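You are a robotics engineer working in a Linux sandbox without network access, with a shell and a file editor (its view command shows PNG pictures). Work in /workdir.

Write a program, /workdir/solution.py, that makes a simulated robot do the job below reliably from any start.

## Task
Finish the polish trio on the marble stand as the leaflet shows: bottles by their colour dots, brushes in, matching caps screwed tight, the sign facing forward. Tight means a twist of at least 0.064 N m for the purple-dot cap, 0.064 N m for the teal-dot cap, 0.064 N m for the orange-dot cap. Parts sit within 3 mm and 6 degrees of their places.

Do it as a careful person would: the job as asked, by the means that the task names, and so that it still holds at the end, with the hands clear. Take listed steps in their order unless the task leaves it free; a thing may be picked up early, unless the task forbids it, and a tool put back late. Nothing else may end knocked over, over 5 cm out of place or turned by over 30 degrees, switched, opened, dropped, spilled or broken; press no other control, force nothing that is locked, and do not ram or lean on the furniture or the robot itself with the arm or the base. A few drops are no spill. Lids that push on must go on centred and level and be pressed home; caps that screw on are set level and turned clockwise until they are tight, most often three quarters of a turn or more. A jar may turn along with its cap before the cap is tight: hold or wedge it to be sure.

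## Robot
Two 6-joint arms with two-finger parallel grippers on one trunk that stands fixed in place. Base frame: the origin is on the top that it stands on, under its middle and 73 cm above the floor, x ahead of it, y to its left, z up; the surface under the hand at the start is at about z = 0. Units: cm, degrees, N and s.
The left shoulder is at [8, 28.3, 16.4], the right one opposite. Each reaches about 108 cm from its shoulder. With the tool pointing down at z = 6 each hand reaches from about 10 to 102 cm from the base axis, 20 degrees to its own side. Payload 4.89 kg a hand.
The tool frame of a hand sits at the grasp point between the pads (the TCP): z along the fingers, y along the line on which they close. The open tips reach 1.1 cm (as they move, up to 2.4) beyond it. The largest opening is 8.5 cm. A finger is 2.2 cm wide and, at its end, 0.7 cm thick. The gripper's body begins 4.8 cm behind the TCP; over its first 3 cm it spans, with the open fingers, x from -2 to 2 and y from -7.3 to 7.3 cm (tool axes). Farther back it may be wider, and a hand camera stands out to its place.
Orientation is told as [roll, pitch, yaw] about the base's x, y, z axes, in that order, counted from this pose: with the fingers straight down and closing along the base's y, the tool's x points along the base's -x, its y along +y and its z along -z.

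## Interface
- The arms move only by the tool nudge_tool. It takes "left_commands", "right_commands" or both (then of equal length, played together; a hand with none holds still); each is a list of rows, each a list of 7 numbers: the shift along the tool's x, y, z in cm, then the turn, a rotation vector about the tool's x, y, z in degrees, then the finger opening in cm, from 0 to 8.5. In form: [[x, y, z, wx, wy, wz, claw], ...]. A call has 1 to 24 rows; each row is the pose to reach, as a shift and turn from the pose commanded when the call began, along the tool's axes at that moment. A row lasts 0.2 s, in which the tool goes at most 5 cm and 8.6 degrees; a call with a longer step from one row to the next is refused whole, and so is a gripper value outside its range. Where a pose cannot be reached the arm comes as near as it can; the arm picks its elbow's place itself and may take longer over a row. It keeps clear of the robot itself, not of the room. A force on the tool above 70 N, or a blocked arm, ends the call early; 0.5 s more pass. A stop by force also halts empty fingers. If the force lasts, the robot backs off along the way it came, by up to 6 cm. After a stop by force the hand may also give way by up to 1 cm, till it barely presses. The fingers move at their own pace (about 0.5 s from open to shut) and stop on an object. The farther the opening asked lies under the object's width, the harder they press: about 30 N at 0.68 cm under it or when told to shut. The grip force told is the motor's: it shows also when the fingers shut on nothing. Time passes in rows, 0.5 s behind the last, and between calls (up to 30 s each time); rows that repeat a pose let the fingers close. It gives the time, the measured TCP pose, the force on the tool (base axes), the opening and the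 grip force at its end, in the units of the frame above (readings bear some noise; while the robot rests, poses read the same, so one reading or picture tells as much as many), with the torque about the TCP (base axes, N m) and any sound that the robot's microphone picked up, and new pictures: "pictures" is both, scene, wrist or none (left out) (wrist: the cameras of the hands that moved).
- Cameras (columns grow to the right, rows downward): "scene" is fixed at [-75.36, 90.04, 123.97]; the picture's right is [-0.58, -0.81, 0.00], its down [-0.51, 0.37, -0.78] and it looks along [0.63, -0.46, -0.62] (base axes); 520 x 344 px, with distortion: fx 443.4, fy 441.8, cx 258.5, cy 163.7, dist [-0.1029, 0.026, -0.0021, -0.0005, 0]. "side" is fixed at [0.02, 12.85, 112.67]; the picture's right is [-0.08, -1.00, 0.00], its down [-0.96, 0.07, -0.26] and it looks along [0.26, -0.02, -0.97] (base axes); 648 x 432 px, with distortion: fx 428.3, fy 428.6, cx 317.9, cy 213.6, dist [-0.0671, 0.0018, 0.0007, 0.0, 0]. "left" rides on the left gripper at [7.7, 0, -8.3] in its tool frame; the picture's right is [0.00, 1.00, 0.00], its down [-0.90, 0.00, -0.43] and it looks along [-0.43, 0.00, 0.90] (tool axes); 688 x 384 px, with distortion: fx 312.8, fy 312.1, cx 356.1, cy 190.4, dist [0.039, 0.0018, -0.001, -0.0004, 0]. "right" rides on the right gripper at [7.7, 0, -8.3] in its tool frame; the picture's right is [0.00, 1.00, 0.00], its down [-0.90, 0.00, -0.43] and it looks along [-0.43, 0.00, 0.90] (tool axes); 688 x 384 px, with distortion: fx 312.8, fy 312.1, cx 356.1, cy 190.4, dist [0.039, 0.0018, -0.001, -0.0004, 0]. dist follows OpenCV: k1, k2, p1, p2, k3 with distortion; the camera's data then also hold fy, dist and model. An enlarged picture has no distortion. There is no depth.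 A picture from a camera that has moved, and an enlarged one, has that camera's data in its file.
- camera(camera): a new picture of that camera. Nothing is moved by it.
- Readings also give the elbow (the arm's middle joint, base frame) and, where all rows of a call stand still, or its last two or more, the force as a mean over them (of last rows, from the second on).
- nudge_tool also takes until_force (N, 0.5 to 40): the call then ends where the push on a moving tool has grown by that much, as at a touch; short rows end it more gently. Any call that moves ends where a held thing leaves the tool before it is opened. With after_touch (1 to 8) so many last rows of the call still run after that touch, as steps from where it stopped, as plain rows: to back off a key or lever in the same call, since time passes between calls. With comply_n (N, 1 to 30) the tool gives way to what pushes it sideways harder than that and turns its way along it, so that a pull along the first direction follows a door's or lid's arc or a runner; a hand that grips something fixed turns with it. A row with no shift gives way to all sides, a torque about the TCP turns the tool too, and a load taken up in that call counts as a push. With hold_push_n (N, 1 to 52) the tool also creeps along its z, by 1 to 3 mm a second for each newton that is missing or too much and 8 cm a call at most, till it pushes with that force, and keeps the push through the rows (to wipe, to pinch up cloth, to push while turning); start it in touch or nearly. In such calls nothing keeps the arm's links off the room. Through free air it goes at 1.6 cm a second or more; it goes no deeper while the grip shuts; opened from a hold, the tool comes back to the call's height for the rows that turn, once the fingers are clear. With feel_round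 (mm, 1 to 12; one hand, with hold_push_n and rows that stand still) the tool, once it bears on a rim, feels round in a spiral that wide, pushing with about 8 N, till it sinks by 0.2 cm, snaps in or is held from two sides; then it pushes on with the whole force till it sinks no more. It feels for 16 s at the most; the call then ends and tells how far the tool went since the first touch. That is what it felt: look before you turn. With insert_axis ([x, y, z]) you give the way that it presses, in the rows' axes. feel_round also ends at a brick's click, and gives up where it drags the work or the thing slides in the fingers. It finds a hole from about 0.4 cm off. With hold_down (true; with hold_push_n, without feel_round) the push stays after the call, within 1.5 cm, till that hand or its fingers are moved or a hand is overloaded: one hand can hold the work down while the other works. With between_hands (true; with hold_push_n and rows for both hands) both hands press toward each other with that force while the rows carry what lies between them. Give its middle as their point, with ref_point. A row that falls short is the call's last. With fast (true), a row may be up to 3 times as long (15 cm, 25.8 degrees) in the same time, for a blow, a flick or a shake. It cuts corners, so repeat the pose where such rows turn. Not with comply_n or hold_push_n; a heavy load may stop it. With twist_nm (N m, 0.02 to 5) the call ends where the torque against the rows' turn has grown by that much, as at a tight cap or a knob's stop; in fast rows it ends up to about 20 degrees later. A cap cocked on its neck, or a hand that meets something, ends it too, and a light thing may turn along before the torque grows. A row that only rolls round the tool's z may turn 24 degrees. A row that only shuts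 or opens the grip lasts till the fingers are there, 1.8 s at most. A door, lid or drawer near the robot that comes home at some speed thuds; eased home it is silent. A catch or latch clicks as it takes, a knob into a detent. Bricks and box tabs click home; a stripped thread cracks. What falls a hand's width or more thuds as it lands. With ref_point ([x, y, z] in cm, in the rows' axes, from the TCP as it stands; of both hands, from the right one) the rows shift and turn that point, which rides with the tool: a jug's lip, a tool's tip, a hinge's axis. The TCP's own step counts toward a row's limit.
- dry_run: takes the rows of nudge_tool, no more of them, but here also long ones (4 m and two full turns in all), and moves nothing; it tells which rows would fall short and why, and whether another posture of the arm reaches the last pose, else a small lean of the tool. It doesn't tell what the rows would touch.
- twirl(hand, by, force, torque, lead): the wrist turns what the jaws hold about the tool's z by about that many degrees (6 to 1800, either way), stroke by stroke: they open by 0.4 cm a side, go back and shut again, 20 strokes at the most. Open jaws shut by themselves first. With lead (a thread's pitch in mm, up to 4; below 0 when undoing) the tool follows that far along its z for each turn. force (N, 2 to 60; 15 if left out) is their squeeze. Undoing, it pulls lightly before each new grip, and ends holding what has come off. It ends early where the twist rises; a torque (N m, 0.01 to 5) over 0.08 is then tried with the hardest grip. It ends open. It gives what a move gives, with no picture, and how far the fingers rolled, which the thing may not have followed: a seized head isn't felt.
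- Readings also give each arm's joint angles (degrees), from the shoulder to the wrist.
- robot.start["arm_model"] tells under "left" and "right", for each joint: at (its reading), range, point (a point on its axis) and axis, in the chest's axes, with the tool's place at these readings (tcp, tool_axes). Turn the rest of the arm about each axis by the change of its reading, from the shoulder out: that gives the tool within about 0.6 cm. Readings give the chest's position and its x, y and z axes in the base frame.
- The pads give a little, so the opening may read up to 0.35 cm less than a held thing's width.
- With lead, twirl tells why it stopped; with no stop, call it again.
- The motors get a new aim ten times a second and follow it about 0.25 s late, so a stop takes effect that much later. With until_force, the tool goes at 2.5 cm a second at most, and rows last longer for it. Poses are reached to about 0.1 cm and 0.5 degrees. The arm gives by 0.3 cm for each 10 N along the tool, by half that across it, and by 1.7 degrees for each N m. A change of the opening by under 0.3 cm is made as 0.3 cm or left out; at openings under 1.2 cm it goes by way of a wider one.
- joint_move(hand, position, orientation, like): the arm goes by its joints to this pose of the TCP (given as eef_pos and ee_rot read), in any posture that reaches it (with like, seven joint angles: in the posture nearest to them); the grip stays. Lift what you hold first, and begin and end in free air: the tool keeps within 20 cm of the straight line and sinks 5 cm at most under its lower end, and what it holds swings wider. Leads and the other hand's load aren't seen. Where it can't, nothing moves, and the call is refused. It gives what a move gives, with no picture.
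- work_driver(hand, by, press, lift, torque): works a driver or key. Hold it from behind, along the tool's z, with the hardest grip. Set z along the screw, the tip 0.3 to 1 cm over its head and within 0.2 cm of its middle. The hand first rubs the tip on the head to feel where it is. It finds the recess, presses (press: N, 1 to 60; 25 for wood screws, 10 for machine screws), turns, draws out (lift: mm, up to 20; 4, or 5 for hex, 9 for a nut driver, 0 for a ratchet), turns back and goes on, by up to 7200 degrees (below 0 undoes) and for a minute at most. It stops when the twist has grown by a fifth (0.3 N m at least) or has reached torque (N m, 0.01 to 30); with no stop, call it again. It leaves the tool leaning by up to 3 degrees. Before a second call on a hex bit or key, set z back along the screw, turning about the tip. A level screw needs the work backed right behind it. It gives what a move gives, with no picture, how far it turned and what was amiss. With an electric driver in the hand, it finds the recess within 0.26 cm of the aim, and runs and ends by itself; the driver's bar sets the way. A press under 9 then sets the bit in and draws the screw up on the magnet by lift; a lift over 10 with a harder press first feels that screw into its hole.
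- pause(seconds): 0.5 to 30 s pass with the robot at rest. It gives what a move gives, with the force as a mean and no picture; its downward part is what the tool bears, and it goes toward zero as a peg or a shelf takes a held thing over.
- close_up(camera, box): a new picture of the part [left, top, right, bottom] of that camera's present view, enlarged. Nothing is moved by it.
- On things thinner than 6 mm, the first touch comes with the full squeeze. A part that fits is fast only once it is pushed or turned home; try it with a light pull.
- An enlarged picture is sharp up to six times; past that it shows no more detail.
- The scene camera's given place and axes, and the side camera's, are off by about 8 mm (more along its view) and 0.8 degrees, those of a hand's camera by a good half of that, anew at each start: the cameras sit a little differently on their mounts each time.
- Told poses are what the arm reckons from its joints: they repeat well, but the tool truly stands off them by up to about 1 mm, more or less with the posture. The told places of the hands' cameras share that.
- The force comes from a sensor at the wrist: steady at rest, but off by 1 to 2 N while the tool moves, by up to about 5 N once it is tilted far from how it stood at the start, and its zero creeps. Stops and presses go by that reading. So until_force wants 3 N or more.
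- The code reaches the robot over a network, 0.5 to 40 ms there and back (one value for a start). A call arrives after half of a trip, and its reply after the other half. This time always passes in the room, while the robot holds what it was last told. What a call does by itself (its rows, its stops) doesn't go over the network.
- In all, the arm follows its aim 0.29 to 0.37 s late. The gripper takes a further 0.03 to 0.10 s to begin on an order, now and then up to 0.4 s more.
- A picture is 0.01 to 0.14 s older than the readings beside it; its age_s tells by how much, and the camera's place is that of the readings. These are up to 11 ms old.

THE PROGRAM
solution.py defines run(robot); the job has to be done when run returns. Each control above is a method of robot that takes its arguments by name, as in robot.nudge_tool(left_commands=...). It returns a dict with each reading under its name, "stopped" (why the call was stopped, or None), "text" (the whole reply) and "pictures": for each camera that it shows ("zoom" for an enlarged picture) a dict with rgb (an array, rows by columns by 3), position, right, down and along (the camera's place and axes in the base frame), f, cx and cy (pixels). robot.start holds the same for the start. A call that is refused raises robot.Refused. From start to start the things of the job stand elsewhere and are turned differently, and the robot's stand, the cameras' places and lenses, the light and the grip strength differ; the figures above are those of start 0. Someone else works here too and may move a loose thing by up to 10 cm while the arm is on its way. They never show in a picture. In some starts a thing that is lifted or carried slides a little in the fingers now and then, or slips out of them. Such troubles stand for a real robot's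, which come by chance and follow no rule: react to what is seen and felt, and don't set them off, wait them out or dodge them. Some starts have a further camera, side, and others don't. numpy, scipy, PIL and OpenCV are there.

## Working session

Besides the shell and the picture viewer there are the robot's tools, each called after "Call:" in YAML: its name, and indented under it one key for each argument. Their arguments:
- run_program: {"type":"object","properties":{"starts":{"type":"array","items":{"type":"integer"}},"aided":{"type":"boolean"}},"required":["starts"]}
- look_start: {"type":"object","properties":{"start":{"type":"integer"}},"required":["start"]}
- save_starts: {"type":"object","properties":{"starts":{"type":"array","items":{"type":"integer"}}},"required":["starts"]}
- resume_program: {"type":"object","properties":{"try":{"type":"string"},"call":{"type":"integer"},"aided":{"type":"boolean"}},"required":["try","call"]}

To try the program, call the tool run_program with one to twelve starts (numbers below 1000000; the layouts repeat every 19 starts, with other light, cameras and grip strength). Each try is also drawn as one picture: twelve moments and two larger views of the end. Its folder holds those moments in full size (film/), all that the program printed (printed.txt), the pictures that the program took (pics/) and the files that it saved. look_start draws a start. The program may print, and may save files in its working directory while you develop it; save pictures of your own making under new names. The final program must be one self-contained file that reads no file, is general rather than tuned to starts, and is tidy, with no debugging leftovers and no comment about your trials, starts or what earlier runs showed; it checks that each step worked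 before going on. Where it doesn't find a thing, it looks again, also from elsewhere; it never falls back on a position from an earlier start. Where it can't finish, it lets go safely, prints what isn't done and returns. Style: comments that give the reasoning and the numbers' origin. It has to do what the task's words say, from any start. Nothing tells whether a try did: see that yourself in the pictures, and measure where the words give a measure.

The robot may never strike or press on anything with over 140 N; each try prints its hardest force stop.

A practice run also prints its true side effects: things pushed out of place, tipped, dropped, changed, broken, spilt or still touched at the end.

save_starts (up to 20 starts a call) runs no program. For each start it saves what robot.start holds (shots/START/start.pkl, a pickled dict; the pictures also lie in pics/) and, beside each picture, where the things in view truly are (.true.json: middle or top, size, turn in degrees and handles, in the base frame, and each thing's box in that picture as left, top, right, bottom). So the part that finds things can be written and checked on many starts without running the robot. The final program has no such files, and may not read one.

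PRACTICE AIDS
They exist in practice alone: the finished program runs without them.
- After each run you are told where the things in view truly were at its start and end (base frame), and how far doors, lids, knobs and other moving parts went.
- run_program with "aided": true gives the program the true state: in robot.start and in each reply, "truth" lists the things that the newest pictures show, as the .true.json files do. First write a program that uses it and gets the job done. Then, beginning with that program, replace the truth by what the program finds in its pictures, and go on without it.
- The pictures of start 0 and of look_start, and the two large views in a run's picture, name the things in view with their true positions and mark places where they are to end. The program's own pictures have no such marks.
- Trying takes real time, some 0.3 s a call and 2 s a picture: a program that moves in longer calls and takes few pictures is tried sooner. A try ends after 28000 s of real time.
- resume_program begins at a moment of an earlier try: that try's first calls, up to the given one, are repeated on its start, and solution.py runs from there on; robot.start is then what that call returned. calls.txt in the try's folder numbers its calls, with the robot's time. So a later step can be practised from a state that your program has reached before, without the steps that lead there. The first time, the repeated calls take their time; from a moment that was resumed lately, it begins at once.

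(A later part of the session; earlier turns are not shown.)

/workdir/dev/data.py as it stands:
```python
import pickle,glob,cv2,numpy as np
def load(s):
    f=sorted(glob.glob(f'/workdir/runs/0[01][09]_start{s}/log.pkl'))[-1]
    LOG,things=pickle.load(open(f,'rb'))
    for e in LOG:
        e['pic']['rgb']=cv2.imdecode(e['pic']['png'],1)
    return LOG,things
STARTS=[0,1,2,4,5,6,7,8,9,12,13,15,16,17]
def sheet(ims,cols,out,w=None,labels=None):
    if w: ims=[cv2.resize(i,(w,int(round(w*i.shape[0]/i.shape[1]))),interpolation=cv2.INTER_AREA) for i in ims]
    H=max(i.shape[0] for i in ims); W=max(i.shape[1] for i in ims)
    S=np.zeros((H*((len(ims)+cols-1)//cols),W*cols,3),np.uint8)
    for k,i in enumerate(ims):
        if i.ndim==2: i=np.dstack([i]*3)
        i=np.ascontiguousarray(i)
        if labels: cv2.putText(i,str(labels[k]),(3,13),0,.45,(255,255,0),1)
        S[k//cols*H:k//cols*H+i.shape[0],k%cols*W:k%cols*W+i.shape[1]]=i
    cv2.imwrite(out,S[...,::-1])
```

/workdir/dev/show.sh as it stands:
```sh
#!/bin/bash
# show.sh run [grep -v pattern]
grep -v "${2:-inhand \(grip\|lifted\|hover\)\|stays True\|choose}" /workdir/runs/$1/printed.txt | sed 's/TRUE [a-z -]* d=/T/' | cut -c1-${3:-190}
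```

```bash
cd /workdir/dev && cat src/80_scout* src/85_handler*
```

```text
# ---------------------------------------------------------------------------------------------
# Looking: where to hold the camera, and what is known of the table.
# ---------------------------------------------------------------------------------------------
AIM = 19.0  # degrees from the fingers: what is looked at shows a little above their tips
CLOSE = 21.0  # cm: about 15 pixels of the camera to a cm, and the fingers stay 10 cm up
# Wide views for the left hand (mirrored for the right): x, y, slant, azimuth, from 46 cm.
SURVEY = [(27, 22, -6, 0), (27, 2, -6, 0), (13, 4, 4, -80), (20, -15, 14, -90)]


def viewpoints(target, distance, slant, azimuth):
    """Tool poses from which the camera sees the target, slant degrees from straight above."""
    axes = turn(Z, azimuth) @ turn(Y, AIM - np.asarray(slant, float)) @ TOOL_DOWN
    ahead = np.multiply.outer(distance, turn(Y, -AIM) @ Z) + CAMERA_PLACE
    return pose(target - (axes @ ahead[..., None])[..., 0], axes)


class Scout:
    def __init__(self, rig):
        self.rig, self.room = rig, rig.room
        self.eyes = {hand: Eye() for hand in SIDE}
        self.stands = {}  # the stand's pose as each arm reckons it
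        self.dots = None  # their colours, from the robot's right to its left
        self.parts = []

    def note(self, part):
        if part not in self.parts:
            self.parts.append(part)
        self.room.boxes[part] = part.box

    def forget(self, part):
        self.parts = [other for other in self.parts if other is not part]
        self.room.boxes.pop(part, None)

    def known(self, kind):
        return [part for part in self.parts if part.kind is kind]

    def picture(self, hand, target=None, size=None, skip=()):
        """A whole picture, or an enlarged one that is size cm wide at the target."""
        rig, tool = self.rig, self.rig.tool(hand)
        if target is None:
            view = View(rig.robot.camera(camera=hand)["pictures"][hand], self.eyes[hand])
        else:
            lens = rig.robot.start["pictures"][hand]
            frame = np.array(lens["rgb"].shape[1::-1])
            camera = tool @ pose(CAMERA_PLACE, turn(Y, -CAMERA_SLANT) @ turn(Z, 90))
            local = (target - camera[:3, 3]) @ camera[:3, :3]
            half = frame / 2 * np.clip(size * lens["f"] / local[2] / frame[0], 1 / 6, 1)
            middle = np.clip([lens["cx"], lens["cy"]] + lens["f"] * local[:2] / local[2],
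                             half, frame - half)
            box = np.r_[middle - half, middle + half].round().astype(int).tolist()
            view = View(rig.robot.close_up(camera=hand, box=box)["pictures"]["zoom"],
                        self.eyes[hand])
            view.boxes = self.room.near(target, 9, skip)
        links = np.concatenate([forward(hand, rig.joints(hand))[1][0],
                                arm_bulk(OTHER[hand], rig.joints(OTHER[hand]), OPEN)])
        view.cover_robot(tool, rig.width(hand), links)
        return view

    def close_view(self, hand, part):
        return self.picture(hand, part.middle, 27 if part.kind is SIGN else 15, [part])

    def vantage(self, hand, target, distances, slants, skip):
        """The tool poses from which a hand's camera has a clear view of the target, their joint
        angles, and the directions from the target to the camera."""
        tools = viewpoints(target, *grid(distances, slants, np.arange(0, 360, 15)).T)
        joints = inverse(hand, tools)
        cameras = placed(tools, CAMERA_PLACE[None])[:, 0]
        sight = np.linspace(target + 2.5 * unit(cameras - target), cameras, 20, axis=1)
        robot = np.concatenate([MAST] + [forward(arm, PARK_JOINTS)[1][0, :5] for arm in SIDE])
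        good = ((self.rig.clearance(hand, joints, self.rig.width(hand)) > TRAVEL_MARGIN)
                & (self.room.distance(sight, skip, table=False).min(1) > 0.7)
                & (ball_gap(balls(sight, 1.5), robot) > 0))
        return tools[good], joints[good], unit(cameras - target)[good]

    def look(self, hand, target, size, count, distances=(CLOSE,), slants=(19, 32, 45), skip=(),
             facing=None, earlier=()):
        """Up to count pictures of the target from directions that differ from each other and
        from those of earlier views; with facing, only from that side."""
        tools, joints, ways = self.vantage(hand, target, distances, slants, skip)
        left = np.ones(len(tools), bool) if facing is None else ways @ facing > 0.4
        views = []
        while len(views) < count and left.any():
            taken = [unit(view.camera[:3, 3] - target) for view in [*earlier, *views]]
            apart = np.degrees(np.arccos(np.minimum(ways @ np.reshape(taken, (-1, 3)).T, 1)))
            score = (apart.min(1, initial=45) - 8 * ways[:, 2]
                     - np.abs(joints - self.rig.joints(hand)).max(1) / 12)
            best = np.where(left, score, -np.inf).argmax()
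            left[best] = False
            try:
                self.rig.travel(hand, tools[best])
            except Setback:
                continue
            views.append(self.picture(hand, target, size, skip))
        return views

    def best_hand(self, target, skip=()):
        """The hand with the most vantage points; changing hands takes time."""
        return max(SIDE, key=lambda hand: (1.3 if hand == self.rig.active else 1) * len(
            self.vantage(hand, target, [CLOSE], [19, 32, 45], skip)[0]))

    def survey(self, jitter=0.0):
        """Wide views of all of the table, from both hands; with jitter (cm), from new places."""
        views = []
        for hand in sorted(SIDE, key=lambda hand: hand != self.rig.active):
            for x, y, slant, azimuth in SURVEY + jitter * self.rig.random.normal(size=(4, 4)):
                target = np.array([x, y * SIDE[hand], 0])
                try:
                    self.rig.travel(hand, viewpoints(target, 46, slant, azimuth * SIDE[hand]))
                except Setback:
                    continue
                views.append(self.picture(hand))
        return views

    def find_stand(self, views):
        """Finds the stand in wide views, then calibrates both cameras on its dots."""
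        for eye in self.eyes.values():
            eye.balance([view for view in views if view.eye is eye] or views)
        found = [dots for dots in map(find_dots, views) if dots]
        agreed = [sum(gap(dots[2], other[2])[0] < 2.5 for other in found) for dots in found]
        if max(agreed, default=0) < 2:
            raise Setback("the stand was not seen")
        self.dots, _, rough = found[np.argmax(agreed)]
        self.room.furnish(rough)
        for hand in sorted(SIDE, key=lambda hand: hand != self.rig.active):
            sightings, middle = [], placed(rough, DOTS)[1]
            for distance in (25, 25, 25, 34, 25, 34, 25, 30, 28, 32):
                for view in self.look(hand, middle, 25, 1, [distance], (0, 19, 32, 45), ["unseen"],
                                      earlier=[view for view, _ in sightings]):
                    dots = find_dots(view)
                    if dots and dots[0] == self.dots and gap(dots[2], rough)[0] < 4:
                        sightings.append((view, dots[1]))
                if len(sightings) >= 5:
                    self.stands[hand], misfit = calibrate(self.eyes[hand], sightings)
                    if misfit < 0.06:
                        break
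            if hand not in self.stands:
                raise Setback(f"the {hand} camera could not be calibrated")
        self.room.furnish(self.stands[hand])

    def find_fixtures(self, views):
        """The rack with its brushes, and the holder with the sign."""
        ends = [board @ pose(axes=turn(Z, end)) for board in find_boards(views) for end in (0, 180)]
        if len(ends) < 4:
            raise Setback("the boards were not seen")
        rack = max(ends, key=lambda end: rack_evidence(views, end))
        holder, sign = max(((end, end @ pose([HOLDER_X, 0, 2 * BOARD_HALF[2]], turn(Z, facing)))
                            for end in ends if gap(end, rack)[0] > 1 for facing in (0, 180)),
                           key=lambda pair: sign_evidence(views, pair[1]))
        self.room.boxes.pop("unseen", None)
        self.room.boxes.update({
            "rack board": (rack @ pose(Z * BOARD_HALF[2]), BOARD_HALF),
            "sign board": (holder @ pose(Z * BOARD_HALF[2]), BOARD_HALF),
            "rack": (rack @ pose([RACK_X, 0, RACK_HALF[2]]), RACK_HALF),
            "holder": (holder @ pose([HOLDER_X, 0, HOLDER_HALF[2]]), HOLDER_HALF)})
        self.note(Part(SIGN, None, sign))
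        for hole in (-1, 0, 1):
            self.note(Part(BRUSH, None, rack @ pose([RACK_X, hole * RACK_PITCH, RACK_BRUSH_Z])))

    def inspect(self, part, hand=None):
        """Measures a part from close by. If it is not there, it is forgotten."""
        skip = [part]
        target = placed(part.at, part.kind.pieces[0].points).mean(0)
        hand = hand or self.best_hand(target, skip)
        if part.kind is SIGN:
            how = dict(size=27, distances=[28], slants=(32, 45), facing=-part.at[:3, 0])
        else:
            how = dict(size=15)
        views, margin = [], -1
        for count in (3, 1, 1):
            views += self.look(hand, target, count=count, skip=skip, earlier=views, **how)
            if len(views) < 2:
                continue
            trial = copy.copy(part)
            margin = trial.fit(views, self.room.support(target)) - part.kind.least_match
            if margin < -0.15 or margin > 0.05 and (trial.colour or part.kind is not CAP):
                break
        if margin < 0:
            self.forget(part)
            return False
        part.at, part.colour, part.hand = trial.at, trial.colour, hand
        self.note(part)
        return True

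    def search(self, kind, views):
        """Looks closely at the likeliest places in wide views, till all of a kind are known."""
        for colour in COLOURS if kind is BOTTLE else [None]:
            places = likely_places(views, kind, colour, self.stands["left"])
            places = places[self.room.distance(places, table=False) > -0.3]
            for place in places[:3 if colour else 7]:
                have = [part for part in self.known(kind) if colour in (None, part.colour)]
                if len(have) >= (1 if colour else 3):
                    break
                taken = [name for name in self.room.boxes
                         if isinstance(name, Part) and name.kind in (BOTTLE, kind)
                         and box_distance(place, *name.box) < 0.4]
                if not taken:
                    part = Part(kind, colour, pose(place - Z * kind.half[2]))
                    if self.inspect(part) and any(
                            other is not part and np.linalg.norm(other.middle - part.middle) < 1
                            for other in self.known(kind)):
                        self.forget(part)

    def map_clutter(self, views):
        """Whatever has a colour or is black, and is none of the known things, is in the way."""
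        masks = [view.open.copy() for view in views]
        for view, mask in zip(views, masks):
            for at, half in self.room.boxes.values():
                if half.max() < 20:
                    view.cover(mask, corners(at, half, 0.25))
        points = MAP + 1.7 * Z
        taken = np.maximum(vote(views, "gaudy", points, masks), vote(views, "dark", points, masks))
        taken = ndimage.binary_closing(ndimage.binary_opening(taken > 0.5), iterations=3)
        self.room.clutter = (ndimage.distance_transform_edt(~taken) - 0.5) * CELL


# ---------------------------------------------------------------------------------------------
# Handling: taking a part, putting it down, screwing a cap on.
# ---------------------------------------------------------------------------------------------
TOUCH = 5.0  # N: the force reading wanders by 1 to 2 N while the tool moves
# Rows in cm. A stop comes 0.35 s late and the arm gives 0.03 cm per N, so creeping ends a touch
# at about 11 N and the guarded pace at about 23 N.
CREEP, GUARDED = 0.1, 0.3
SQUEEZE = 0.7  # cm under the width: the full 30 N
TWIST = 0.12  # N m: about twice what is asked
PITCH = 2.0  # mm, of the caps' thread


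class Handler:
    def __init__(self, scout):
        self.scout, self.rig = scout, scout.rig

    def let_go(self, hand, opening):
        self.rig.fingers(hand, opening)
        self.rig.load[hand] = EMPTY
        self.rig.line(hand, backed(self.rig.tool(hand), RETREAT), 1.0)

    def clasp(self, hand, tool, width, opening):
        """From APPROACH cm behind a tool pose: goes in and shuts the fingers on something of
        that width. Otherwise it comes out again."""
        rig = self.rig
        try:
            if rig.line(hand, tool, GUARDED, until_force=TOUCH):
                raise Setback("the fingers met something")
            rig.settle(hand, tool)
            rig.fingers(hand, width - SQUEEZE)
            if not -0.35 < rig.width(hand) - width < 0.2:  # the pads give by up to 0.35 cm
                raise Setback(f"the fingers shut to {rig.width(hand)} cm, not {width} cm")
        except Setback:
            rig.fingers(hand, max(opening, rig.width(hand)))
            rig.line(hand, backed(tool, APPROACH), 1.0)
            raise

    def pick(self, part, plan):
        rig, hand, tool = self.rig, plan.hand, part.at @ plan.grasp
        rig.take_turn(hand)
        rig.fingers(hand, plan.opening)
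        rig.travel(hand, backed(tool, APPROACH))
        if not part.stays(self.scout.close_view(hand, part)):
            raise Setback("it is no longer where it was")
        self.clasp(hand, tool, plan.width, plan.opening)
        self.scout.forget(part)
        rig.load[hand] = part.load(plan.grasp)
        stopped = rig.line(hand, shifted(tool, Z * lift_height(part, part.at, part.kind.entry)),
                           0.5, until_force=4 * TOUCH)
        if stopped:
            raise Setback(f"lifting ended early: {stopped}")

    def lower(self, part, plan):
        """Carries the part over its target and down till it rests. Returns how far above the
        target that is."""
        rig, hand, tool = self.rig, plan.hand, plan.target @ plan.grasp
        rig.travel(hand, shifted(tool, Z * lift_height(part, plan.target, plan.goal.entry)))
        above = shifted(tool, Z * (plan.goal.entry + 0.8))
        if not rig.line(hand, above, GUARDED, until_force=TOUCH):
            rig.settle(hand, above)
            rig.line(hand, shifted(tool, -0.5 * Z), CREEP, until_force=TOUCH)
        if plan.goal.entry and rig.tool(hand)[2, 3] - tool[2, 3] > 0.25:
            # The fits leave about 1 mm of play, so a part may catch on a rim.
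            rig.play(hand, np.stack([rig.tool(hand)] * 3), hold_push_n=9, feel_round=3,
                     insert_axis=(-Z @ tool[:3, :3]).tolist())
        return rig.tool(hand)[2, 3] - tool[2, 3]

    def screw(self, hand):
        """Turns the cap in the fingers till the twist rises. Returns whether it did."""
        for _ in range(3):
            self.rig.state = self.rig.robot.twirl(hand=hand, by=720, force=20, torque=TWIST,
                                                  lead=PITCH)
            if self.rig.state["stopped"]:
                break
        return "torque asked" in (self.rig.state["stopped"] or "")

    def put(self, part, plan):
        short = self.lower(part, plan)
        if short > 0.4:
            raise Setback(f"it came to rest {short:.1f} cm too high")
        part.at = plan.target
        if part.kind is CAP and plan.goal.name == "seat":
            part.tight = self.screw(plan.hand)
        self.scout.note(part)
        self.let_go(plan.hand, plan.width + 2 * RELEASE_GAP)

    def move(self, part, plan):
        origin = part.at
        try:
            self.pick(part, plan)
            self.put(part, plan)
        except Setback:
            if len(self.rig.load[plan.hand]):
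                self.give_up(part, plan._replace(target=origin))
            raise

    def give_up(self, part, plan):
        rig, hand = self.rig, plan.hand
        if rig.width(hand) > plan.width - 0.35:
            rig.line(hand, shifted(rig.tool(hand), 6 * Z), 0.5)
            self.lower(part, plan)
            part.at = plan.target
            self.scout.note(part)
        self.let_go(hand, plan.width + 2 * RELEASE_GAP)

    def square(self, bottle, degrees):
        """Turns a capped bottle in its pocket. It is held by its body, front and back, as turning
        it back by the cap could loosen that."""
        rig, hand, width = self.rig, bottle.hand, BOTTLE.grips[0].width
        tools = bottle.at @ pose(Z * (2.4 + tip_reach(width)), across(90, [0]))
        tools = tools[np.abs(tools[:, 0, 1]) > 0.7]
        tool = tools[rig.clearance(hand, inverse(hand, backed(tools, APPROACH)), OPEN).argmax()]
        rig.take_turn(hand)
        rig.fingers(hand, width + 1.6)
        rig.travel(hand, backed(tool, APPROACH))
        self.clasp(hand, tool, width, width + 1.6)
        rig.line(hand, pose(tool[:3, 3], turn(Z, degrees) @ tool[:3, :3]))
        self.let_go(hand, width + 1.6)
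```

```bash
cd /workdir/dev && cat src/90_job* debug.py lib.py mock.py
```

```text
# ---------------------------------------------------------------------------------------------
# The job. Pockets are numbered -1, 0, 1 from the robot's right to its left.
# ---------------------------------------------------------------------------------------------
STEPS = [(BOTTLE, (0, -1, 1)), (BRUSH, (0, -1, 1)), (CAP, (0, -1, 1)), (SIGN, (0,))]  # the leaflet's
PATIENCE = 4  # setbacks in one step


class Job:
    def __init__(self, robot):
        self.room = Room()
        self.rig = Rig(robot, self.room)
        self.scout = Scout(self.rig)
        self.handler = Handler(self.scout)

    def seat(self, kind, pocket, hand):
        return self.scout.stands[hand] @ pose(kind.seat + Y * DOT_PITCH * pocket)

    def explore(self):
        for attempt in range(3):
            try:
                views = self.scout.survey(jitter=3.0 * attempt)
                if len(self.scout.stands) < 2:
                    self.scout.find_stand(views)
                self.scout.find_fixtures(views)
                break
            except Setback as why:
                print("Looking again:", why)
        else:
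            raise Setback("the stand or the boards were not found")
        for kind in (BOTTLE, CAP):
            self.scout.search(kind, views)
        self.scout.map_clutter(views)

    def bottle(self, pocket):
        return next(part for part in self.scout.known(BOTTLE) if self.belongs(part, pocket))

    def play(self, pocket):
        """How far (cm, level) and by how many degrees a bottle stands off its pocket's middle."""
        bottle = self.bottle(pocket)
        seat = self.seat(BOTTLE, pocket, bottle.hand)
        return ((bottle.at - seat)[:3, 3] * [1, 1, 0],
                (heading(bottle.at[:3, 0]) - heading(seat[:3, 0]) + 45) % 90 - 45)

    def goals(self, part, pocket):
        kind, upright = part.kind, pose()[None]
        off = self.play(pocket)[0] if kind in (BRUSH, CAP) else 0
        seats = {hand: shifted(self.seat(kind, pocket, hand), off)[None] for hand in SIDE}
        goals = [Goal("seat", seats, np.arange(0, 360, kind.step), upright, kind.entry,
                      kind.seat_lean)]
        if kind in (BOTTLE, CAP):
            places = dict.fromkeys(SIDE, free_places(self.room, seats["left"][0], part))
            lying = (pose(Z * kind.half[0], turn(Y, 90) @ turn(Z, np.arange(0, 360, kind.step)))
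                     @ pose(-Z * kind.half[2]))
            goals += [Goal(name, places, np.arange(0, 360, 30), attitudes, 0, MAX_LEAN)
                      for name, attitudes in (("stand up", upright), ("lay down", lying))]
        return goals

    def belongs(self, part, pocket):
        return part.colour in (None, self.scout.dots[pocket + 1])

    def sits(self, part, pocket):
        """Whether a part was last seen in its final place. The task allows 3 mm and 6 degrees."""
        if not (part.hand and self.belongs(part, pocket) and part.tight == (part.kind is CAP)):
            return False
        seat = self.seat(part.kind, pocket, part.hand)
        if part.kind is CAP:
            seat[2, 3] = CAP_TIGHT_Z
        cm, degrees = gap(part.at, seat @ pose(axes=turn(Z, np.arange(0, 360, part.kind.step))))
        return cm[0] < 0.3 and (tilt(part.at) if part.kind.step == ROUND else degrees.min()) < 6

    def empty(self, kind, pockets):
        return [pocket for pocket in pockets
                if not any(self.sits(part, pocket) for part in self.scout.known(kind))]

    def choose(self, kind, pockets):
        """The next move of a step: a part, its pocket and a plan. Whatever can go straight to
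        its seat goes first, which also makes room for the others."""
        loose = [part for part in self.scout.known(kind)
                 if not any(self.sits(part, pocket) for pocket in (-1, 0, 1))]
        loose.sort(key=lambda part: part.setbacks)
        for rank, part, pocket in itertools.product(range(3), loose, pockets):
            seat = self.seat(kind, pocket, "left")[:3, 3] + Z * kind.half[2]
            blocked = any(box_distance(seat, *other.box) < 1.5
                          for other in loose if other is not part)
            unread = kind is CAP and part.colour is None
            if self.belongs(part, pocket) and (rank > 0 or not (blocked or unread)):
                for goal in self.goals(part, pocket)[rank:rank + 1]:
                    plan = find_plan(self.rig, part, goal, SIDE)
                    if plan:
                        return part, pocket, plan
        return None

    def advance(self, kind, pockets):
        chosen = self.choose(kind, pockets)
        if not chosen:
            views = self.scout.survey(jitter=2.0)
            self.scout.search(kind, views)
            raise Setback(f"no {kind.name} could be reached")
        part, pocket, plan = chosen
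        try:
            if part.hand != plan.hand:
                if not self.scout.inspect(part, plan.hand):
                    raise Setback("it is no longer where it was")
                if self.sits(part, pocket):
                    return
                plan = find_plan(self.rig, part, plan.goal, [plan.hand])
                if not plan:
                    raise Setback("no grasp")
            self.handler.move(part, plan)
            if not self.scout.inspect(part, plan.hand):
                raise Setback("it is not where it was put")
            if plan.goal.name == "seat" and not self.sits(part, pocket):
                raise Setback("it does not sit in its place")
        except Setback as why:
            part.setbacks += 1
            part.hand = None
            raise Setback(f"{part}: {why}")

    def straighten(self, pocket):
        """Screwing turns a bottle by 5 to 8 degrees in its pocket. Its angle is measured to
        about 1.5 degrees."""
        bottle = self.bottle(pocket)
        for _ in range(4):
            if not self.scout.inspect(bottle, self.rig.active):
                self.scout.note(bottle)
                continue
            degrees = self.play(pocket)[1]
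            if abs(degrees) < 2.5:
                return
            self.handler.square(bottle, -degrees)

    def finish(self, kind, pockets):
        setbacks = 0
        for _ in range(4 * len(pockets) + PATIENCE):
            if not self.empty(kind, pockets):
                return
            try:
                self.advance(kind, self.empty(kind, pockets))
            except Setback as why:
                print("Trying again:", why)
                setbacks += 1
                if setbacks > PATIENCE:
                    break
        raise Setback(f"not every {kind.name} could be put in")


def run(robot):
    job = Job(robot)
    try:
        job.rig.rise()
        job.explore()
        for kind, pockets in STEPS:
            job.finish(kind, pockets)
            for pocket in pockets if kind is CAP else ():
                job.straighten(pocket)
        job.rig.park()
        print("The polish trio is finished.")
    except Setback as why:
        print("Not done:", why)


# ======================= DEV ONLY =======================
import pickle as _pk, time as _tm, traceback as _tb
np.set_printoptions(precision=2, suppress=True, linewidth=200)
class _Proxy:
    def __init__(self, robot):
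        self._r = robot; self.start = robot.start; self.Refused = robot.Refused
        self.truth = {}; self.n = 0; self.t = 0; self.last_truth = []; self.LOG = []
    def __getattr__(self, name):
        f = getattr(self._r, name)
        def call(**kw):
            r = f(**kw); self.n += 1
            self.t = r.get('time_s', self.t)
            if r.get('truth') is not None and r.get('pictures'): self.last_truth = r['truth']
            if r.get('stopped') and 'changed by as much' not in r['stopped'] and name != 'twirl': print(f'   [{self.n}] {name} stopped: {r["stopped"]}')
            if name == 'twirl' or 'feel_round' in kw:
                print(f'   [{self.n}] {name}:', ' | '.join(l for l in r['text'].split('\n') if not any(k in l for k in ('joint', 'elbow', 'chest', 'eef', 'ee_rot', 'force:', 'torque:', 'truth', 'time_s', 'right_width', 'left_width')))[:600])
            for l in r['text'].split('\n'):
                if 'sound' in l.lower() or 'microphone' in l.lower(): print(f'   [{self.n}] SOUND', l[:200])
            return r
        return call
_P = None
_NAMES = {'bottle': 'polish bottle', 'cap': 'dot cap', 'brush': 'brush', 'sign': 'header sign'}
def _true(kind, near):
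    c = [t for t in _P.last_truth if _NAMES[kind.name] in t['name'] and 'rack' not in t['name']]
    if not c: return None
    return min(c, key=lambda t: np.linalg.norm(np.array(t['centre']) - near))
def _ts(t, mid):
    return '' if t is None else f"TRUE {t['name']} d={np.array(t['centre']) - mid} yaw {t['yaw']} tilt {t.get('tilt')}"
def _wrap(cls, name, after=None, before=None):
    f = getattr(cls, name)
    def g(self, *a, **k):
        if before: before(self, *a, **k)
        t0 = _tm.process_time()
        r = f(self, *a, **k)
        if after: after(self, r, _tm.process_time() - t0, *a, **k)
        return r
    setattr(cls, name, g)
def _say(*a): print(f'[{_P.n} {_P.t:.0f}s]', *a)
def _pack(v):
    return dict(png=cv2.imencode('.png', v.rgb)[1], open=cv2.imencode('.png', v.open)[1], told=v.told, focal=v.focal, centre=v.centre, boxes=v.boxes, error=v.eye.error, white=v.eye.white)
_lastfit = {}
def _fit_before(self, views, floor): _lastfit['guess'] = self.at
def _fit_after(self, r, dt, views, floor):
    t = _true(self.kind, self.middle)
    _say(f'   fit {self} n={len(views)} q={r:.2f} mid={self.middle} tilt={tilt(self.at):.0f} yaw={heading(self.at[:3,0]):.1f} {dt:.1f}s', _ts(t, self.middle))
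    _P.LOG.append(dict(tag='fit', n=_P.n, kind=self.kind.name, colour=self.colour, guess=_lastfit['guess'], floor=floor, at=self.at, q=r, true=t, views=[_pack(v) for v in views]))
_wrap(Part, 'fit', _fit_after, _fit_before)
def _stays_after(self, r, dt, view):
    seen = refine([view], self.pieces, self.at, FINE, np.vstack([view.camera[:3, :2], np.zeros((3, 2))]))
    _say(f'   stays {r} off={gap(seen, self.at)[0]:.2f} q={match([view], self.pieces, seen):.2f}', _ts(_true(self.kind, self.middle), self.middle))
    _P.LOG.append(dict(tag='stays', n=_P.n, kind=self.kind.name, colour=self.colour, at=self.at, r=r, views=[_pack(view)]))
_wrap(Part, 'stays', _stays_after)
_wrap(Scout, 'find_stand', lambda s, r, dt, v: _say('stand', s.dots, {h: (s.stands[h][:3, 3], round(heading(s.stands[h][:3, 0]), 2)) for h in s.stands}))
_wrap(Scout, 'survey', lambda s, r, dt, **k: (_say('survey', len(r)), _P.LOG.append(dict(tag='survey', n=_P.n, views=[_pack(v) for v in r]))))
_wrap(Scout, 'search', lambda s, r, dt, kind, v: _say('searched', kind.name, [str(p) for p in s.known(kind)]))
_wrap(Scout, 'map_clutter', lambda s, r, dt, v: _P.LOG.append(dict(tag='room', n=_P.n, clutter=s.room.clutter.astype('f2'), boxes={str(k) + ('' if isinstance(k, str) else str(id(k))): b for k, b in s.room.boxes.items()})))
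_wrap(Job, 'choose', lambda s, r, dt, *a: _say(f'choose {dt:.1f}s', r and (str(r[0]), r[1], r[2].goal.name, r[2].hand)))
def _move_before(s, part, plan):
    _say(f'MOVE {part} -> {plan.goal.name} {plan.hand} score={plan.score:.2f} lean {lean(part.at @ plan.grasp):.0f}/{lean(plan.target @ plan.grasp):.0f} open {plan.opening:.1f} grasp {plan.grasp[:3,3]} target {plan.target[:3,3]}')
    _lastfit['held'] = (part, plan)
_wrap(Handler, 'move', None, _move_before)
def _inhand(rig, what):
    if 'held' not in _lastfit: return
    part, plan = _lastfit['held']; h = plan.hand
    tool = rig.tool(h); at = tool @ np.linalg.inv(plan.grasp); mid = placed(at, Z[None] * part.kind.half)[0]
    r = _P.camera(camera=h); t = _true(part.kind, mid)
    d = None if t is None else (np.array(t['centre']) - mid) @ tool[:3, :3]
    _say(f'   inhand {what} w={rig.width(h)} f={rig.state[h + "_grasp_force"]} dtool={d} tilt exp {tilt(at):.0f}', _ts(t, mid))
    P = dict(r['pictures'][h]); P['png'] = cv2.imencode('.png', P.pop('rgb'))[1]
    _P.LOG.append(dict(tag='inhand', n=_P.n, what=what, kind=part.kind.name, colour=part.colour, hand=h, tool=tool, grasp=plan.grasp, true=t, pic=P, width=rig.width(h), error=_J.scout.eyes[h].error, white=_J.scout.eyes[h].white))
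if 'STUDY' in globals():
    _wrap(Handler, 'clasp', lambda s, r, dt, *a: _inhand(s.rig, 'grip'))
    _wrap(Handler, 'pick', lambda s, r, dt, *a: _inhand(s.rig, 'lifted'))
    _wrap(Rig, 'travel', lambda s, r, dt, h, g: len(s.load[h]) and _inhand(s, 'hover'))
    _wrap(Handler, 'lower', lambda s, r, dt, *a: (_inhand(s.rig, 'down'), _lastfit.pop('held', 0)))
_wrap(Handler, 'lower', lambda s, r, dt, part, plan: _say(f'   lowered short={r:.2f} force={s.rig.state[plan.hand + "_force"]}'))
_J = None
def _keep(s, r, dt, robot):
    global _J
    _J = s
_wrap(Job, '__init__', _keep)
_run = run
def run(robot):
    global _P
    _P = _Proxy(robot)
    try: _run(_P)
    except Exception: print(_tb.format_exc())
    finally:
        _say('END cpu', round(_tm.process_time()))
        _pk.dump(_P.LOG, open('log.pkl', 'wb'))
import glob,sys,time
sys.path.insert(0,'/workdir/dev')
from data import *
for _f in sorted(glob.glob('/workdir/dev/src/*.py')): exec(compile(open(_f).read(),_f,'exec'))
np.set_printoptions(precision=2,suppress=True,linewidth=170)
def prep(s,verbose=False):
    L,T=load(s); eyes={h:Eye() for h in SIDE}; stands={}
    for e in L: e['v']=View(e['pic'],eyes[e['h']])
    for h in SIDE:
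        eyes[h].balance([e['v'] for e in L if e['h']==h and e['tag']=='survey'])
        F=[(e['v'],find_dots(e['v'])) for e in L if e['h']==h and e['tag']=='cal']
        S=[(v,f[1]) for v,f in F if f]
        sv=[find_dots(e['v']) for e in L if e['h']==h and e['tag']=='survey']
        stands[h],m=calibrate(eyes[h],S)
        st=[t for t in T if 'marble' in t['name']][0]
        if verbose: print(s,h[0],''.join('x' if f else '.' for f in sv),len(S),len(F),'white',eyes[h].white,'misfit %.3f'%m,stands[h][:3,3]-(st['centre'][:2]+[0]),'%.2f'%heading(stands[h][:3,0]),eyes[h].error[:3,3],Rotation.from_matrix(eyes[h].error[:3,:3]).as_rotvec(degrees=True))
    return L,T,eyes,stands
def mask_all(L):
    for e in L:
        st=e['state']; h=e['h']
        J={k:np.delete(st[k+'_joint angles'],2) for k in SIDE}
        tool=pose(st[h+'_eef_pos'],Rotation.from_euler('xyz',st[h+'_ee_rot'],degrees=True).as_matrix()@TOOL_DOWN)
        links=np.concatenate([forward(h,J[h])[1][0],arm_bulk(OTHER[h],J[OTHER[h]],OPEN)])
        e['tool']=tool; e['v'].cover_robot(tool,st[h+'_width'],links)
def draw(v,pieces,at,col=(0,255,0),im=None):
    im=v.rgb.copy() if im is None else im
    for p in pieces:
        f=outline(v,at,p,.12)
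        if f:
            for q in f[1]: cv2.circle(im,(int(round(q[0])),int(round(q[1]))),1,col,-1)
    return im
def groups(L,kind):
    G={}
    for e in L:
        if e['tag'][0]==kind: G.setdefault(str(e['tag'][1]),(e['tag'][1],[]))[1].append(e['v'])
    return list(G.values())
def unpack(d):
    v=View.__new__(View); v.eye=Eye(); v.eye.error=d['error']; v.eye.white=d['white']
    v.rgb=cv2.imdecode(d['png'],1); v.open=cv2.imdecode(d['open'],0); v.layers={}
    v.told,v.focal,v.centre,v.boxes=d['told'],d['focal'],d['centre'],d['boxes']; return v
def log(run):
    return pickle.load(open(glob.glob(f'/workdir/runs/{run}*/log.pkl')[0] if '_start' not in run else f'/workdir/runs/{run}/log.pkl','rb'))
KINDS={k.name:k for k in (BOTTLE,BRUSH,CAP,SIGN)}
import pickle
class Mock:
    class Refused(Exception): pass
    def __init__(s,start):
        s.start=pickle.load(open(f'shots/{start}/start.pkl','rb')); s.state=dict(s.start); s.rows=0
    def nudge_tool(s,**k):
        for h in SIDE:
            rows=k.get(h+'_commands')
            if not rows: continue
            rows=np.array(rows); d=np.diff(np.vstack([np.zeros(7),rows]),axis=0); s.rows+=len(rows)
            if np.linalg.norm(d[:,:3],axis=1).max()>5 : raise s.Refused('cm')
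            Rr=Rotation.from_rotvec(np.vstack([np.zeros(3),rows[:,3:6]]),degrees=True)
            if np.degrees((Rr[:-1].inv()*Rr[1:]).magnitude()).max()>8.6: raise s.Refused('deg')
            T=pose(s.state[h+'_eef_pos'],Rotation.from_euler('xyz',s.state[h+'_ee_rot'],degrees=True).as_matrix()@TOOL_DOWN)@pose(rows[-1,:3],Rr[-1].as_matrix())
            s.state=dict(s.state); s.state[h+'_eef_pos']=T[:3,3].tolist(); s.state[h+'_ee_rot']=Rotation.from_matrix(T[:3,:3]@TOOL_DOWN).as_euler('xyz',degrees=True).tolist()
            s.state[h+'_joint angles']=np.insert(inverse(h,T)[0],2,0).tolist(); s.state[h+'_width']=rows[-1,6]
        return s.state
```

```bash
cd /workdir && ls runs | tail -12 && ls runs/016_start9 && dev/show.sh 016_start9 | head -80
```

```text
010_start7
011_start0
012_start0
012_start5
013_start5
014_start5
015_start2
015_start5
016_start0
016_start1
016_start13
016_start9
calls.txt
film
film.png
log.pkl
pics
printed.txt
solution.py
[21 36s] survey 8
[54 93s] stand ['orange', 'teal', 'purple'] {'right': (array([25.99, -4.95, -0.02]), np.float64(0.15)), 'left': (array([26.  , -4.97,  0.14]), np.float64(-0.63))}
[60 105s]    fit purple bottle n=3 q=0.94 mid=[28.98 16.37  3.31] tilt=0 yaw=58.5 0.9s T[-0.08 -0.07 -0.01] yaw -31.0 tilt 0
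[66 115s]    fit teal bottle n=3 q=0.75 mid=[31.25 27.4   2.01] tilt=114 yaw=-128.7 0.8s T[ 0.25 -0.   -0.51] yaw -148.0 tilt 90
[72 126s]    fit orange bottle n=3 q=0.97 mid=[13.29  1.34  2.76] tilt=0 yaw=19.3 0.8s T[ 0.01 -0.04 -0.06] yaw -68.0 tilt 0
[72 126s] searched bottle ['purple bottle', 'teal bottle', 'orange bottle']
[78 137s]    fit cap n=3 q=0.97 mid=[ 28.19 -17.33   1.59] tilt=106 yaw=-79.9 0.7s T[-0.09  0.03 -0.19] yaw 67.0 tilt 105
[80 140s]    fit cap n=4 q=0.98 mid=[ 28.15 -17.34   1.58] tilt=105 yaw=-79.0 0.7s T[-0.05  0.04 -0.18] yaw 67.0 tilt 105
[83 147s]    fit cap n=5 q=0.96 mid=[ 28.18 -17.33   1.63] tilt=105 yaw=-79.9 0.7s T[-0.08  0.03 -0.23] yaw 67.0 tilt 105
[89 157s]    fit teal cap n=3 q=0.93 mid=[ 14.72 -32.3    1.18] tilt=91 yaw=-35.8 0.6s T[-0.02 -0.   -0.18] yaw 55.0 tilt 90
[95 166s]    fit cap n=3 q=0.97 mid=[ 27.38 -37.17   1.19] tilt=91 yaw=44.5 0.6s T[-0.08 -0.03 -0.19] yaw -135.0 tilt 90
[97 170s]    fit cap n=4 q=0.93 mid=[ 27.33 -37.17   1.16] tilt=91 yaw=43.9 0.5s T[-0.03 -0.03 -0.16] yaw -135.0 tilt 90
[99 175s]    fit cap n=5 q=0.95 mid=[ 27.37 -37.17   1.18] tilt=91 yaw=44.5 0.6s T[-0.07 -0.03 -0.18] yaw -135.0 tilt 90
[99 175s] searched cap ['cap', 'teal cap', 'cap']
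[99 175s] MOVE purple bottle -> seat left score=4.41 lean 0/0 open 4.9 grasp [0.   0.2  4.33] target [25.07  0.64  1.54]
[120 211s]    inhand down w=2.95 f=24.6 dtool=[-0.11 -0.05 -0.04] tilt exp 0 T[-0.06 -0.11  0.04] yaw -90.0 tilt 0
[120 211s]    lowered short=-0.13 force=[-0.1, -0.7, 0.5]
[128 222s]    fit purple bottle n=3 q=0.96 mid=[25.06  0.51  4.15] tilt=0 yaw=177.7 0.7s T[-0.06 -0.01 -0.05] yaw -90.0 tilt 0
[128 222s] MOVE orange bottle -> seat left score=4.33 lean 0/0 open 4.9 grasp [ 0.2  -0.    4.33] target [ 24.94 -10.56   1.54]
   [147] nudge_tool stopped: stopped in row 3 (left hand): it sank and bears again, or is held from two sides; the commanded pose is now the measured one
   [147] nudge_tool: the left tool went since the first touch: [0.09, -0.08, 0.0] | stopped in row 3 (left hand): it sank and bears again, or is held from two sides; the commanded pose is no
[148 260s]    inhand down w=2.95 f=27.2 dtool=[ 0.08 -0.07  0.1 ] tilt exp 0 T[-0.07  0.08 -0.1 ] yaw 2.0 tilt 0
[148 260s]    lowered short=0.01 force=[0.7, -0.7, -0.1]
[156 271s]    fit orange bottle n=3 q=0.99 mid=[ 25.02 -10.61   4.17] tilt=0 yaw=1.2 0.8s T[-0.02  0.01 -0.07] yaw 2.0 tilt 0
[156 271s] MOVE teal bottle -> lay down left score=3.45 lean 27/0 open 3.6 grasp [-1.63  0.    2.5 ] target [12.67 -1.71  1.45]
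[172 307s]    inhand down w=3.08 f=26.9 dtool=[-0.32  0.02  0.54] tilt exp 90 T[ 0.18 -0.26 -0.54] yaw -39.0 tilt 67
[172 307s]    lowered short=1.49 force=[0.2, 0.0, -0.5]
[180 325s]    lowered short=0.08 force=[-0.3, -0.2, 1.8]
Trying again: teal bottle: it came to rest 1.5 cm too high
[189 352s]    fit teal bottle n=3 q=0.82 mid=[31.36 27.32  1.45] tilt=90 yaw=164.1 0.8s T[ 0.04 -0.02  0.05] yaw -153.0 tilt 90
[189 352s] MOVE teal bottle -> lay down right score=4.22 lean 0/0 open 4.1 grasp [-1.63  0.    2.5 ] target [11.71 -2.67  1.45]
[208 387s]    inhand down w=2.92 f=21.6 dtool=[ 0.01  0.01 -0.02] tilt exp 90 T[ 0.01 -0.02  0.02] yaw -71.0 tilt 90
[208 387s]    lowered short=0.03 force=[-0.4, 0.0, 1.1]
[216 398s]    fit teal bottle n=3 q=0.94 mid=[13.93 -3.95  1.46] tilt=90 yaw=-65.7 0.8s T[ 0.07 -0.05  0.04] yaw 150.0 tilt 90
[216 398s] MOVE teal bottle -> lay down right score=4.50 lean 0/0 open 4.9 grasp [-1.63  0.    2.1 ] target [11.71 -2.67  1.45]
[235 431s]    inhand down w=2.92 f=24.6 dtool=[ 0.06 -0.03  0.07] tilt exp 90 T[ 0.06 -0.01 -0.07] yaw -180.0 tilt 90
[235 431s]    lowered short=0.12 force=[-0.3, 0.0, 0.8]
[243 442s]    fit teal bottle n=3 q=0.94 mid=[14.   -3.96  1.45] tilt=90 yaw=-3.1 0.7s T[ 0.1  -0.04  0.05] yaw 150.0 tilt 90
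[243 442s] MOVE teal bottle -> lay down right score=4.55 lean 0/0 open 4.9 grasp [-1.63  0.    2.1 ] target [11.71 -2.67  1.45]
[262 476s]    inhand down w=2.92 f=22.1 dtool=[ 0.1   0.01 -0.14] tilt exp 90 T[ 0.08 -0.06  0.14] yaw 59.0 tilt 90
[262 476s]    lowered short=-0.09 force=[-0.9, 0.6, 0.7]
[270 487s]    fit teal bottle n=3 q=0.94 mid=[14.08 -3.97  1.46] tilt=90 yaw=-41.7 0.7s T[ 0.02 -0.03  0.04] yaw 150.0 tilt 90
[270 487s] MOVE teal bottle -> lay down right score=4.44 lean 0/0 open 4.9 grasp [-1.63  0.    2.1 ] target [11.71 -2.67  1.45]
[289 520s]    inhand down w=2.92 f=21.7 dtool=[ 0.13  0.03 -0.  ] tilt exp 90 T[ 0.1  -0.09  0.  ] yaw 168.0 tilt 90
[289 520s]    lowered short=0.05 force=[-0.7, 0.5, 0.7]
[297 531s]    fit teal bottle n=3 q=0.94 mid=[13.99 -4.01  1.46] tilt=90 yaw=-65.5 0.8s T[0.11 0.01 0.04] yaw 150.0 tilt 90
[297 531s] MOVE teal bottle -> lay down right score=4.74 lean 0/0 open 4.9 grasp [-1.63  0.    2.1 ] target [11.71 -2.67  1.45]
[314 562s]    inhand down w=2.95 f=22.3 dtool=[ 0.05 -0.05 -0.01] tilt exp 90 T[0.07 0.02 0.01] yaw 162.0 tilt 90
[314 562s]    lowered short=0.04 force=[0.3, 0.9, 0.4]
[322 573s]    fit teal bottle n=3 q=0.94 mid=[14.02 -3.91  1.48] tilt=90 yaw=-76.8 0.7s T[0.08 0.01 0.02] yaw 150.0 tilt 90
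[322 573s] MOVE teal bottle -> lay down right score=4.44 lean 0/0 open 4.9 grasp [-1.63  0.    2.1 ] target [11.71 -2.67  1.45]
[339 605s]    inhand down w=2.92 f=24.8 dtool=[ 0.04  0.03 -0.01] tilt exp 90 T[ 0.02 -0.04  0.01] yaw 137.0 tilt 91
[339 605s]    lowered short=0.04 force=[-0.5, 0.7, 0.6]
[347 616s]    fit teal bottle n=3 q=0.94 mid=[13.94 -3.94  1.44] tilt=90 yaw=-77.0 0.8s T[ 0.06 -0.06  0.06] yaw 151.0 tilt 90
[347 616s] MOVE teal bottle -> lay down right score=4.55 lean 1/0 open 4.9 grasp [-1.63  0.    2.1 ] target [11.71 -2.67  1.45]
[364 648s]    inhand down w=2.92 f=21.9 dtool=[ 0.07  0.01 -0.05] tilt exp 90 T[ 0.05 -0.05  0.05] yaw 60.0 tilt 90
[364 648s]    lowered short=-0.00 force=[-0.5, 0.1, 0.3]
[372 659s]    fit teal bottle n=3 q=0.94 mid=[14.05 -3.96  1.45] tilt=90 yaw=-58.5 0.8s T[ 0.05 -0.04  0.05] yaw 150.0 tilt 90
[372 659s] MOVE teal bottle -> lay down right score=4.67 lean 0/0 open 4.9 grasp [-1.63  0.    2.1 ] target [11.71 -2.67  1.45]
[391 693s]    inhand down w=2.92 f=21.8 dtool=[ 0.06  0.03 -0.05] tilt exp 90 T[ 0.04 -0.06  0.05] yaw -178.0 tilt 90
[391 693s]    lowered short=-0.00 force=[-0.7, -0.4, 0.4]
[399 706s]    fit teal bottle n=3 q=0.89 mid=[14.07 -3.97  1.47] tilt=89 yaw=-68.7 0.9s T[ 0.03 -0.03  0.03] yaw 150.0 tilt 90
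[399 706s] MOVE teal bottle -> lay down right score=4.50 lean 1/0 open 4.9 grasp [-1.63  0.    2.1 ] target [11.71 -2.67  1.45]
[418 741s]    inhand down w=2.95 f=21.8 dtool=[-0.   -0.02 -0.08] tilt exp 90 T[0.01 0.02 0.08] yaw 174.0 tilt 90
[418 741s]    lowered short=-0.03 force=[0.1, 0.2, 0.2]
[426 752s]    fit teal bottle n=3 q=0.94 mid=[13.94 -3.97  1.47] tilt=90 yaw=-31.9 0.8s T[ 0.06 -0.03  0.03] yaw 150.0 tilt 90
[426 752s] MOVE teal bottle -> lay down right score=4.55 lean 0/0 open 4.9 grasp [-1.63  0.    2.1 ] target [11.71 -2.67  1.45]
[445 786s]    inhand down w=2.95 f=24.3 dtool=[ 0.03 -0.05 -0.06] tilt exp 90 T[0.05 0.03 0.06] yaw 131.0 tilt 91
[445 786s]    lowered short=-0.01 force=[-0.3, 0.4, 0.4]
[453 797s]    fit teal bottle n=3 q=0.94 mid=[13.88 -3.89  1.48] tilt=90 yaw=-92.0 0.8s T[ 0.02 -0.01  0.02] yaw 150.0 tilt 90
[453 797s] MOVE teal bottle -> lay down right score=4.57 lean 1/0 open 4.9 grasp [-1.63  0.    2.1 ] target [11.71 -2.67  1.45]
[470 829s]    inhand down w=2.92 f=24.9 dtool=[ 0.09 -0.05 -0.03] tilt exp 90 T[ 0.1  -0.    0.03] yaw 111.0 tilt 91
[470 829s]    lowered short=0.03 force=[-0.4, 1.0, 0.9]
[478 840s]    fit teal bottle n=3 q=0.95 mid=[13.99 -4.    1.45] tilt=90 yaw=-56.7 0.8s T[ 0.01 -0.    0.05] yaw 150.0 tilt 90
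[478 840s] MOVE teal bottle -> lay down right score=4.75 lean 0/0 open 4.9 grasp [-1.63  0.    2.1 ] target [11.71 -2.67  1.45]
[497 873s]    inhand down w=2.92 f=22.7 dtool=[-0.01  0.01 -0.06] tilt exp 90 T[-0.02 -0.    0.06] yaw 76.0 tilt 90
[497 873s]    lowered short=-0.01 force=[-1.0, 0.6, 0.9]
[505 884s]    fit teal bottle n=3 q=0.94 mid=[13.98 -3.96  1.45] tilt=90 yaw=-68.2 0.8s T[ 0.02 -0.04  0.05] yaw 150.0 tilt 90
[505 884s] MOVE teal bottle -> lay down right score=4.62 lean 0/0 open 4.9 grasp [-1.63  0.    2.1 ] target [11.71 -2.67  1.45]
[524 917s]    inhand down w=2.95 f=22.4 dtool=[ 0.12 -0.01  0.05] tilt exp 90 T[ 0.11 -0.06 -0.05] yaw 143.0 tilt 90
```

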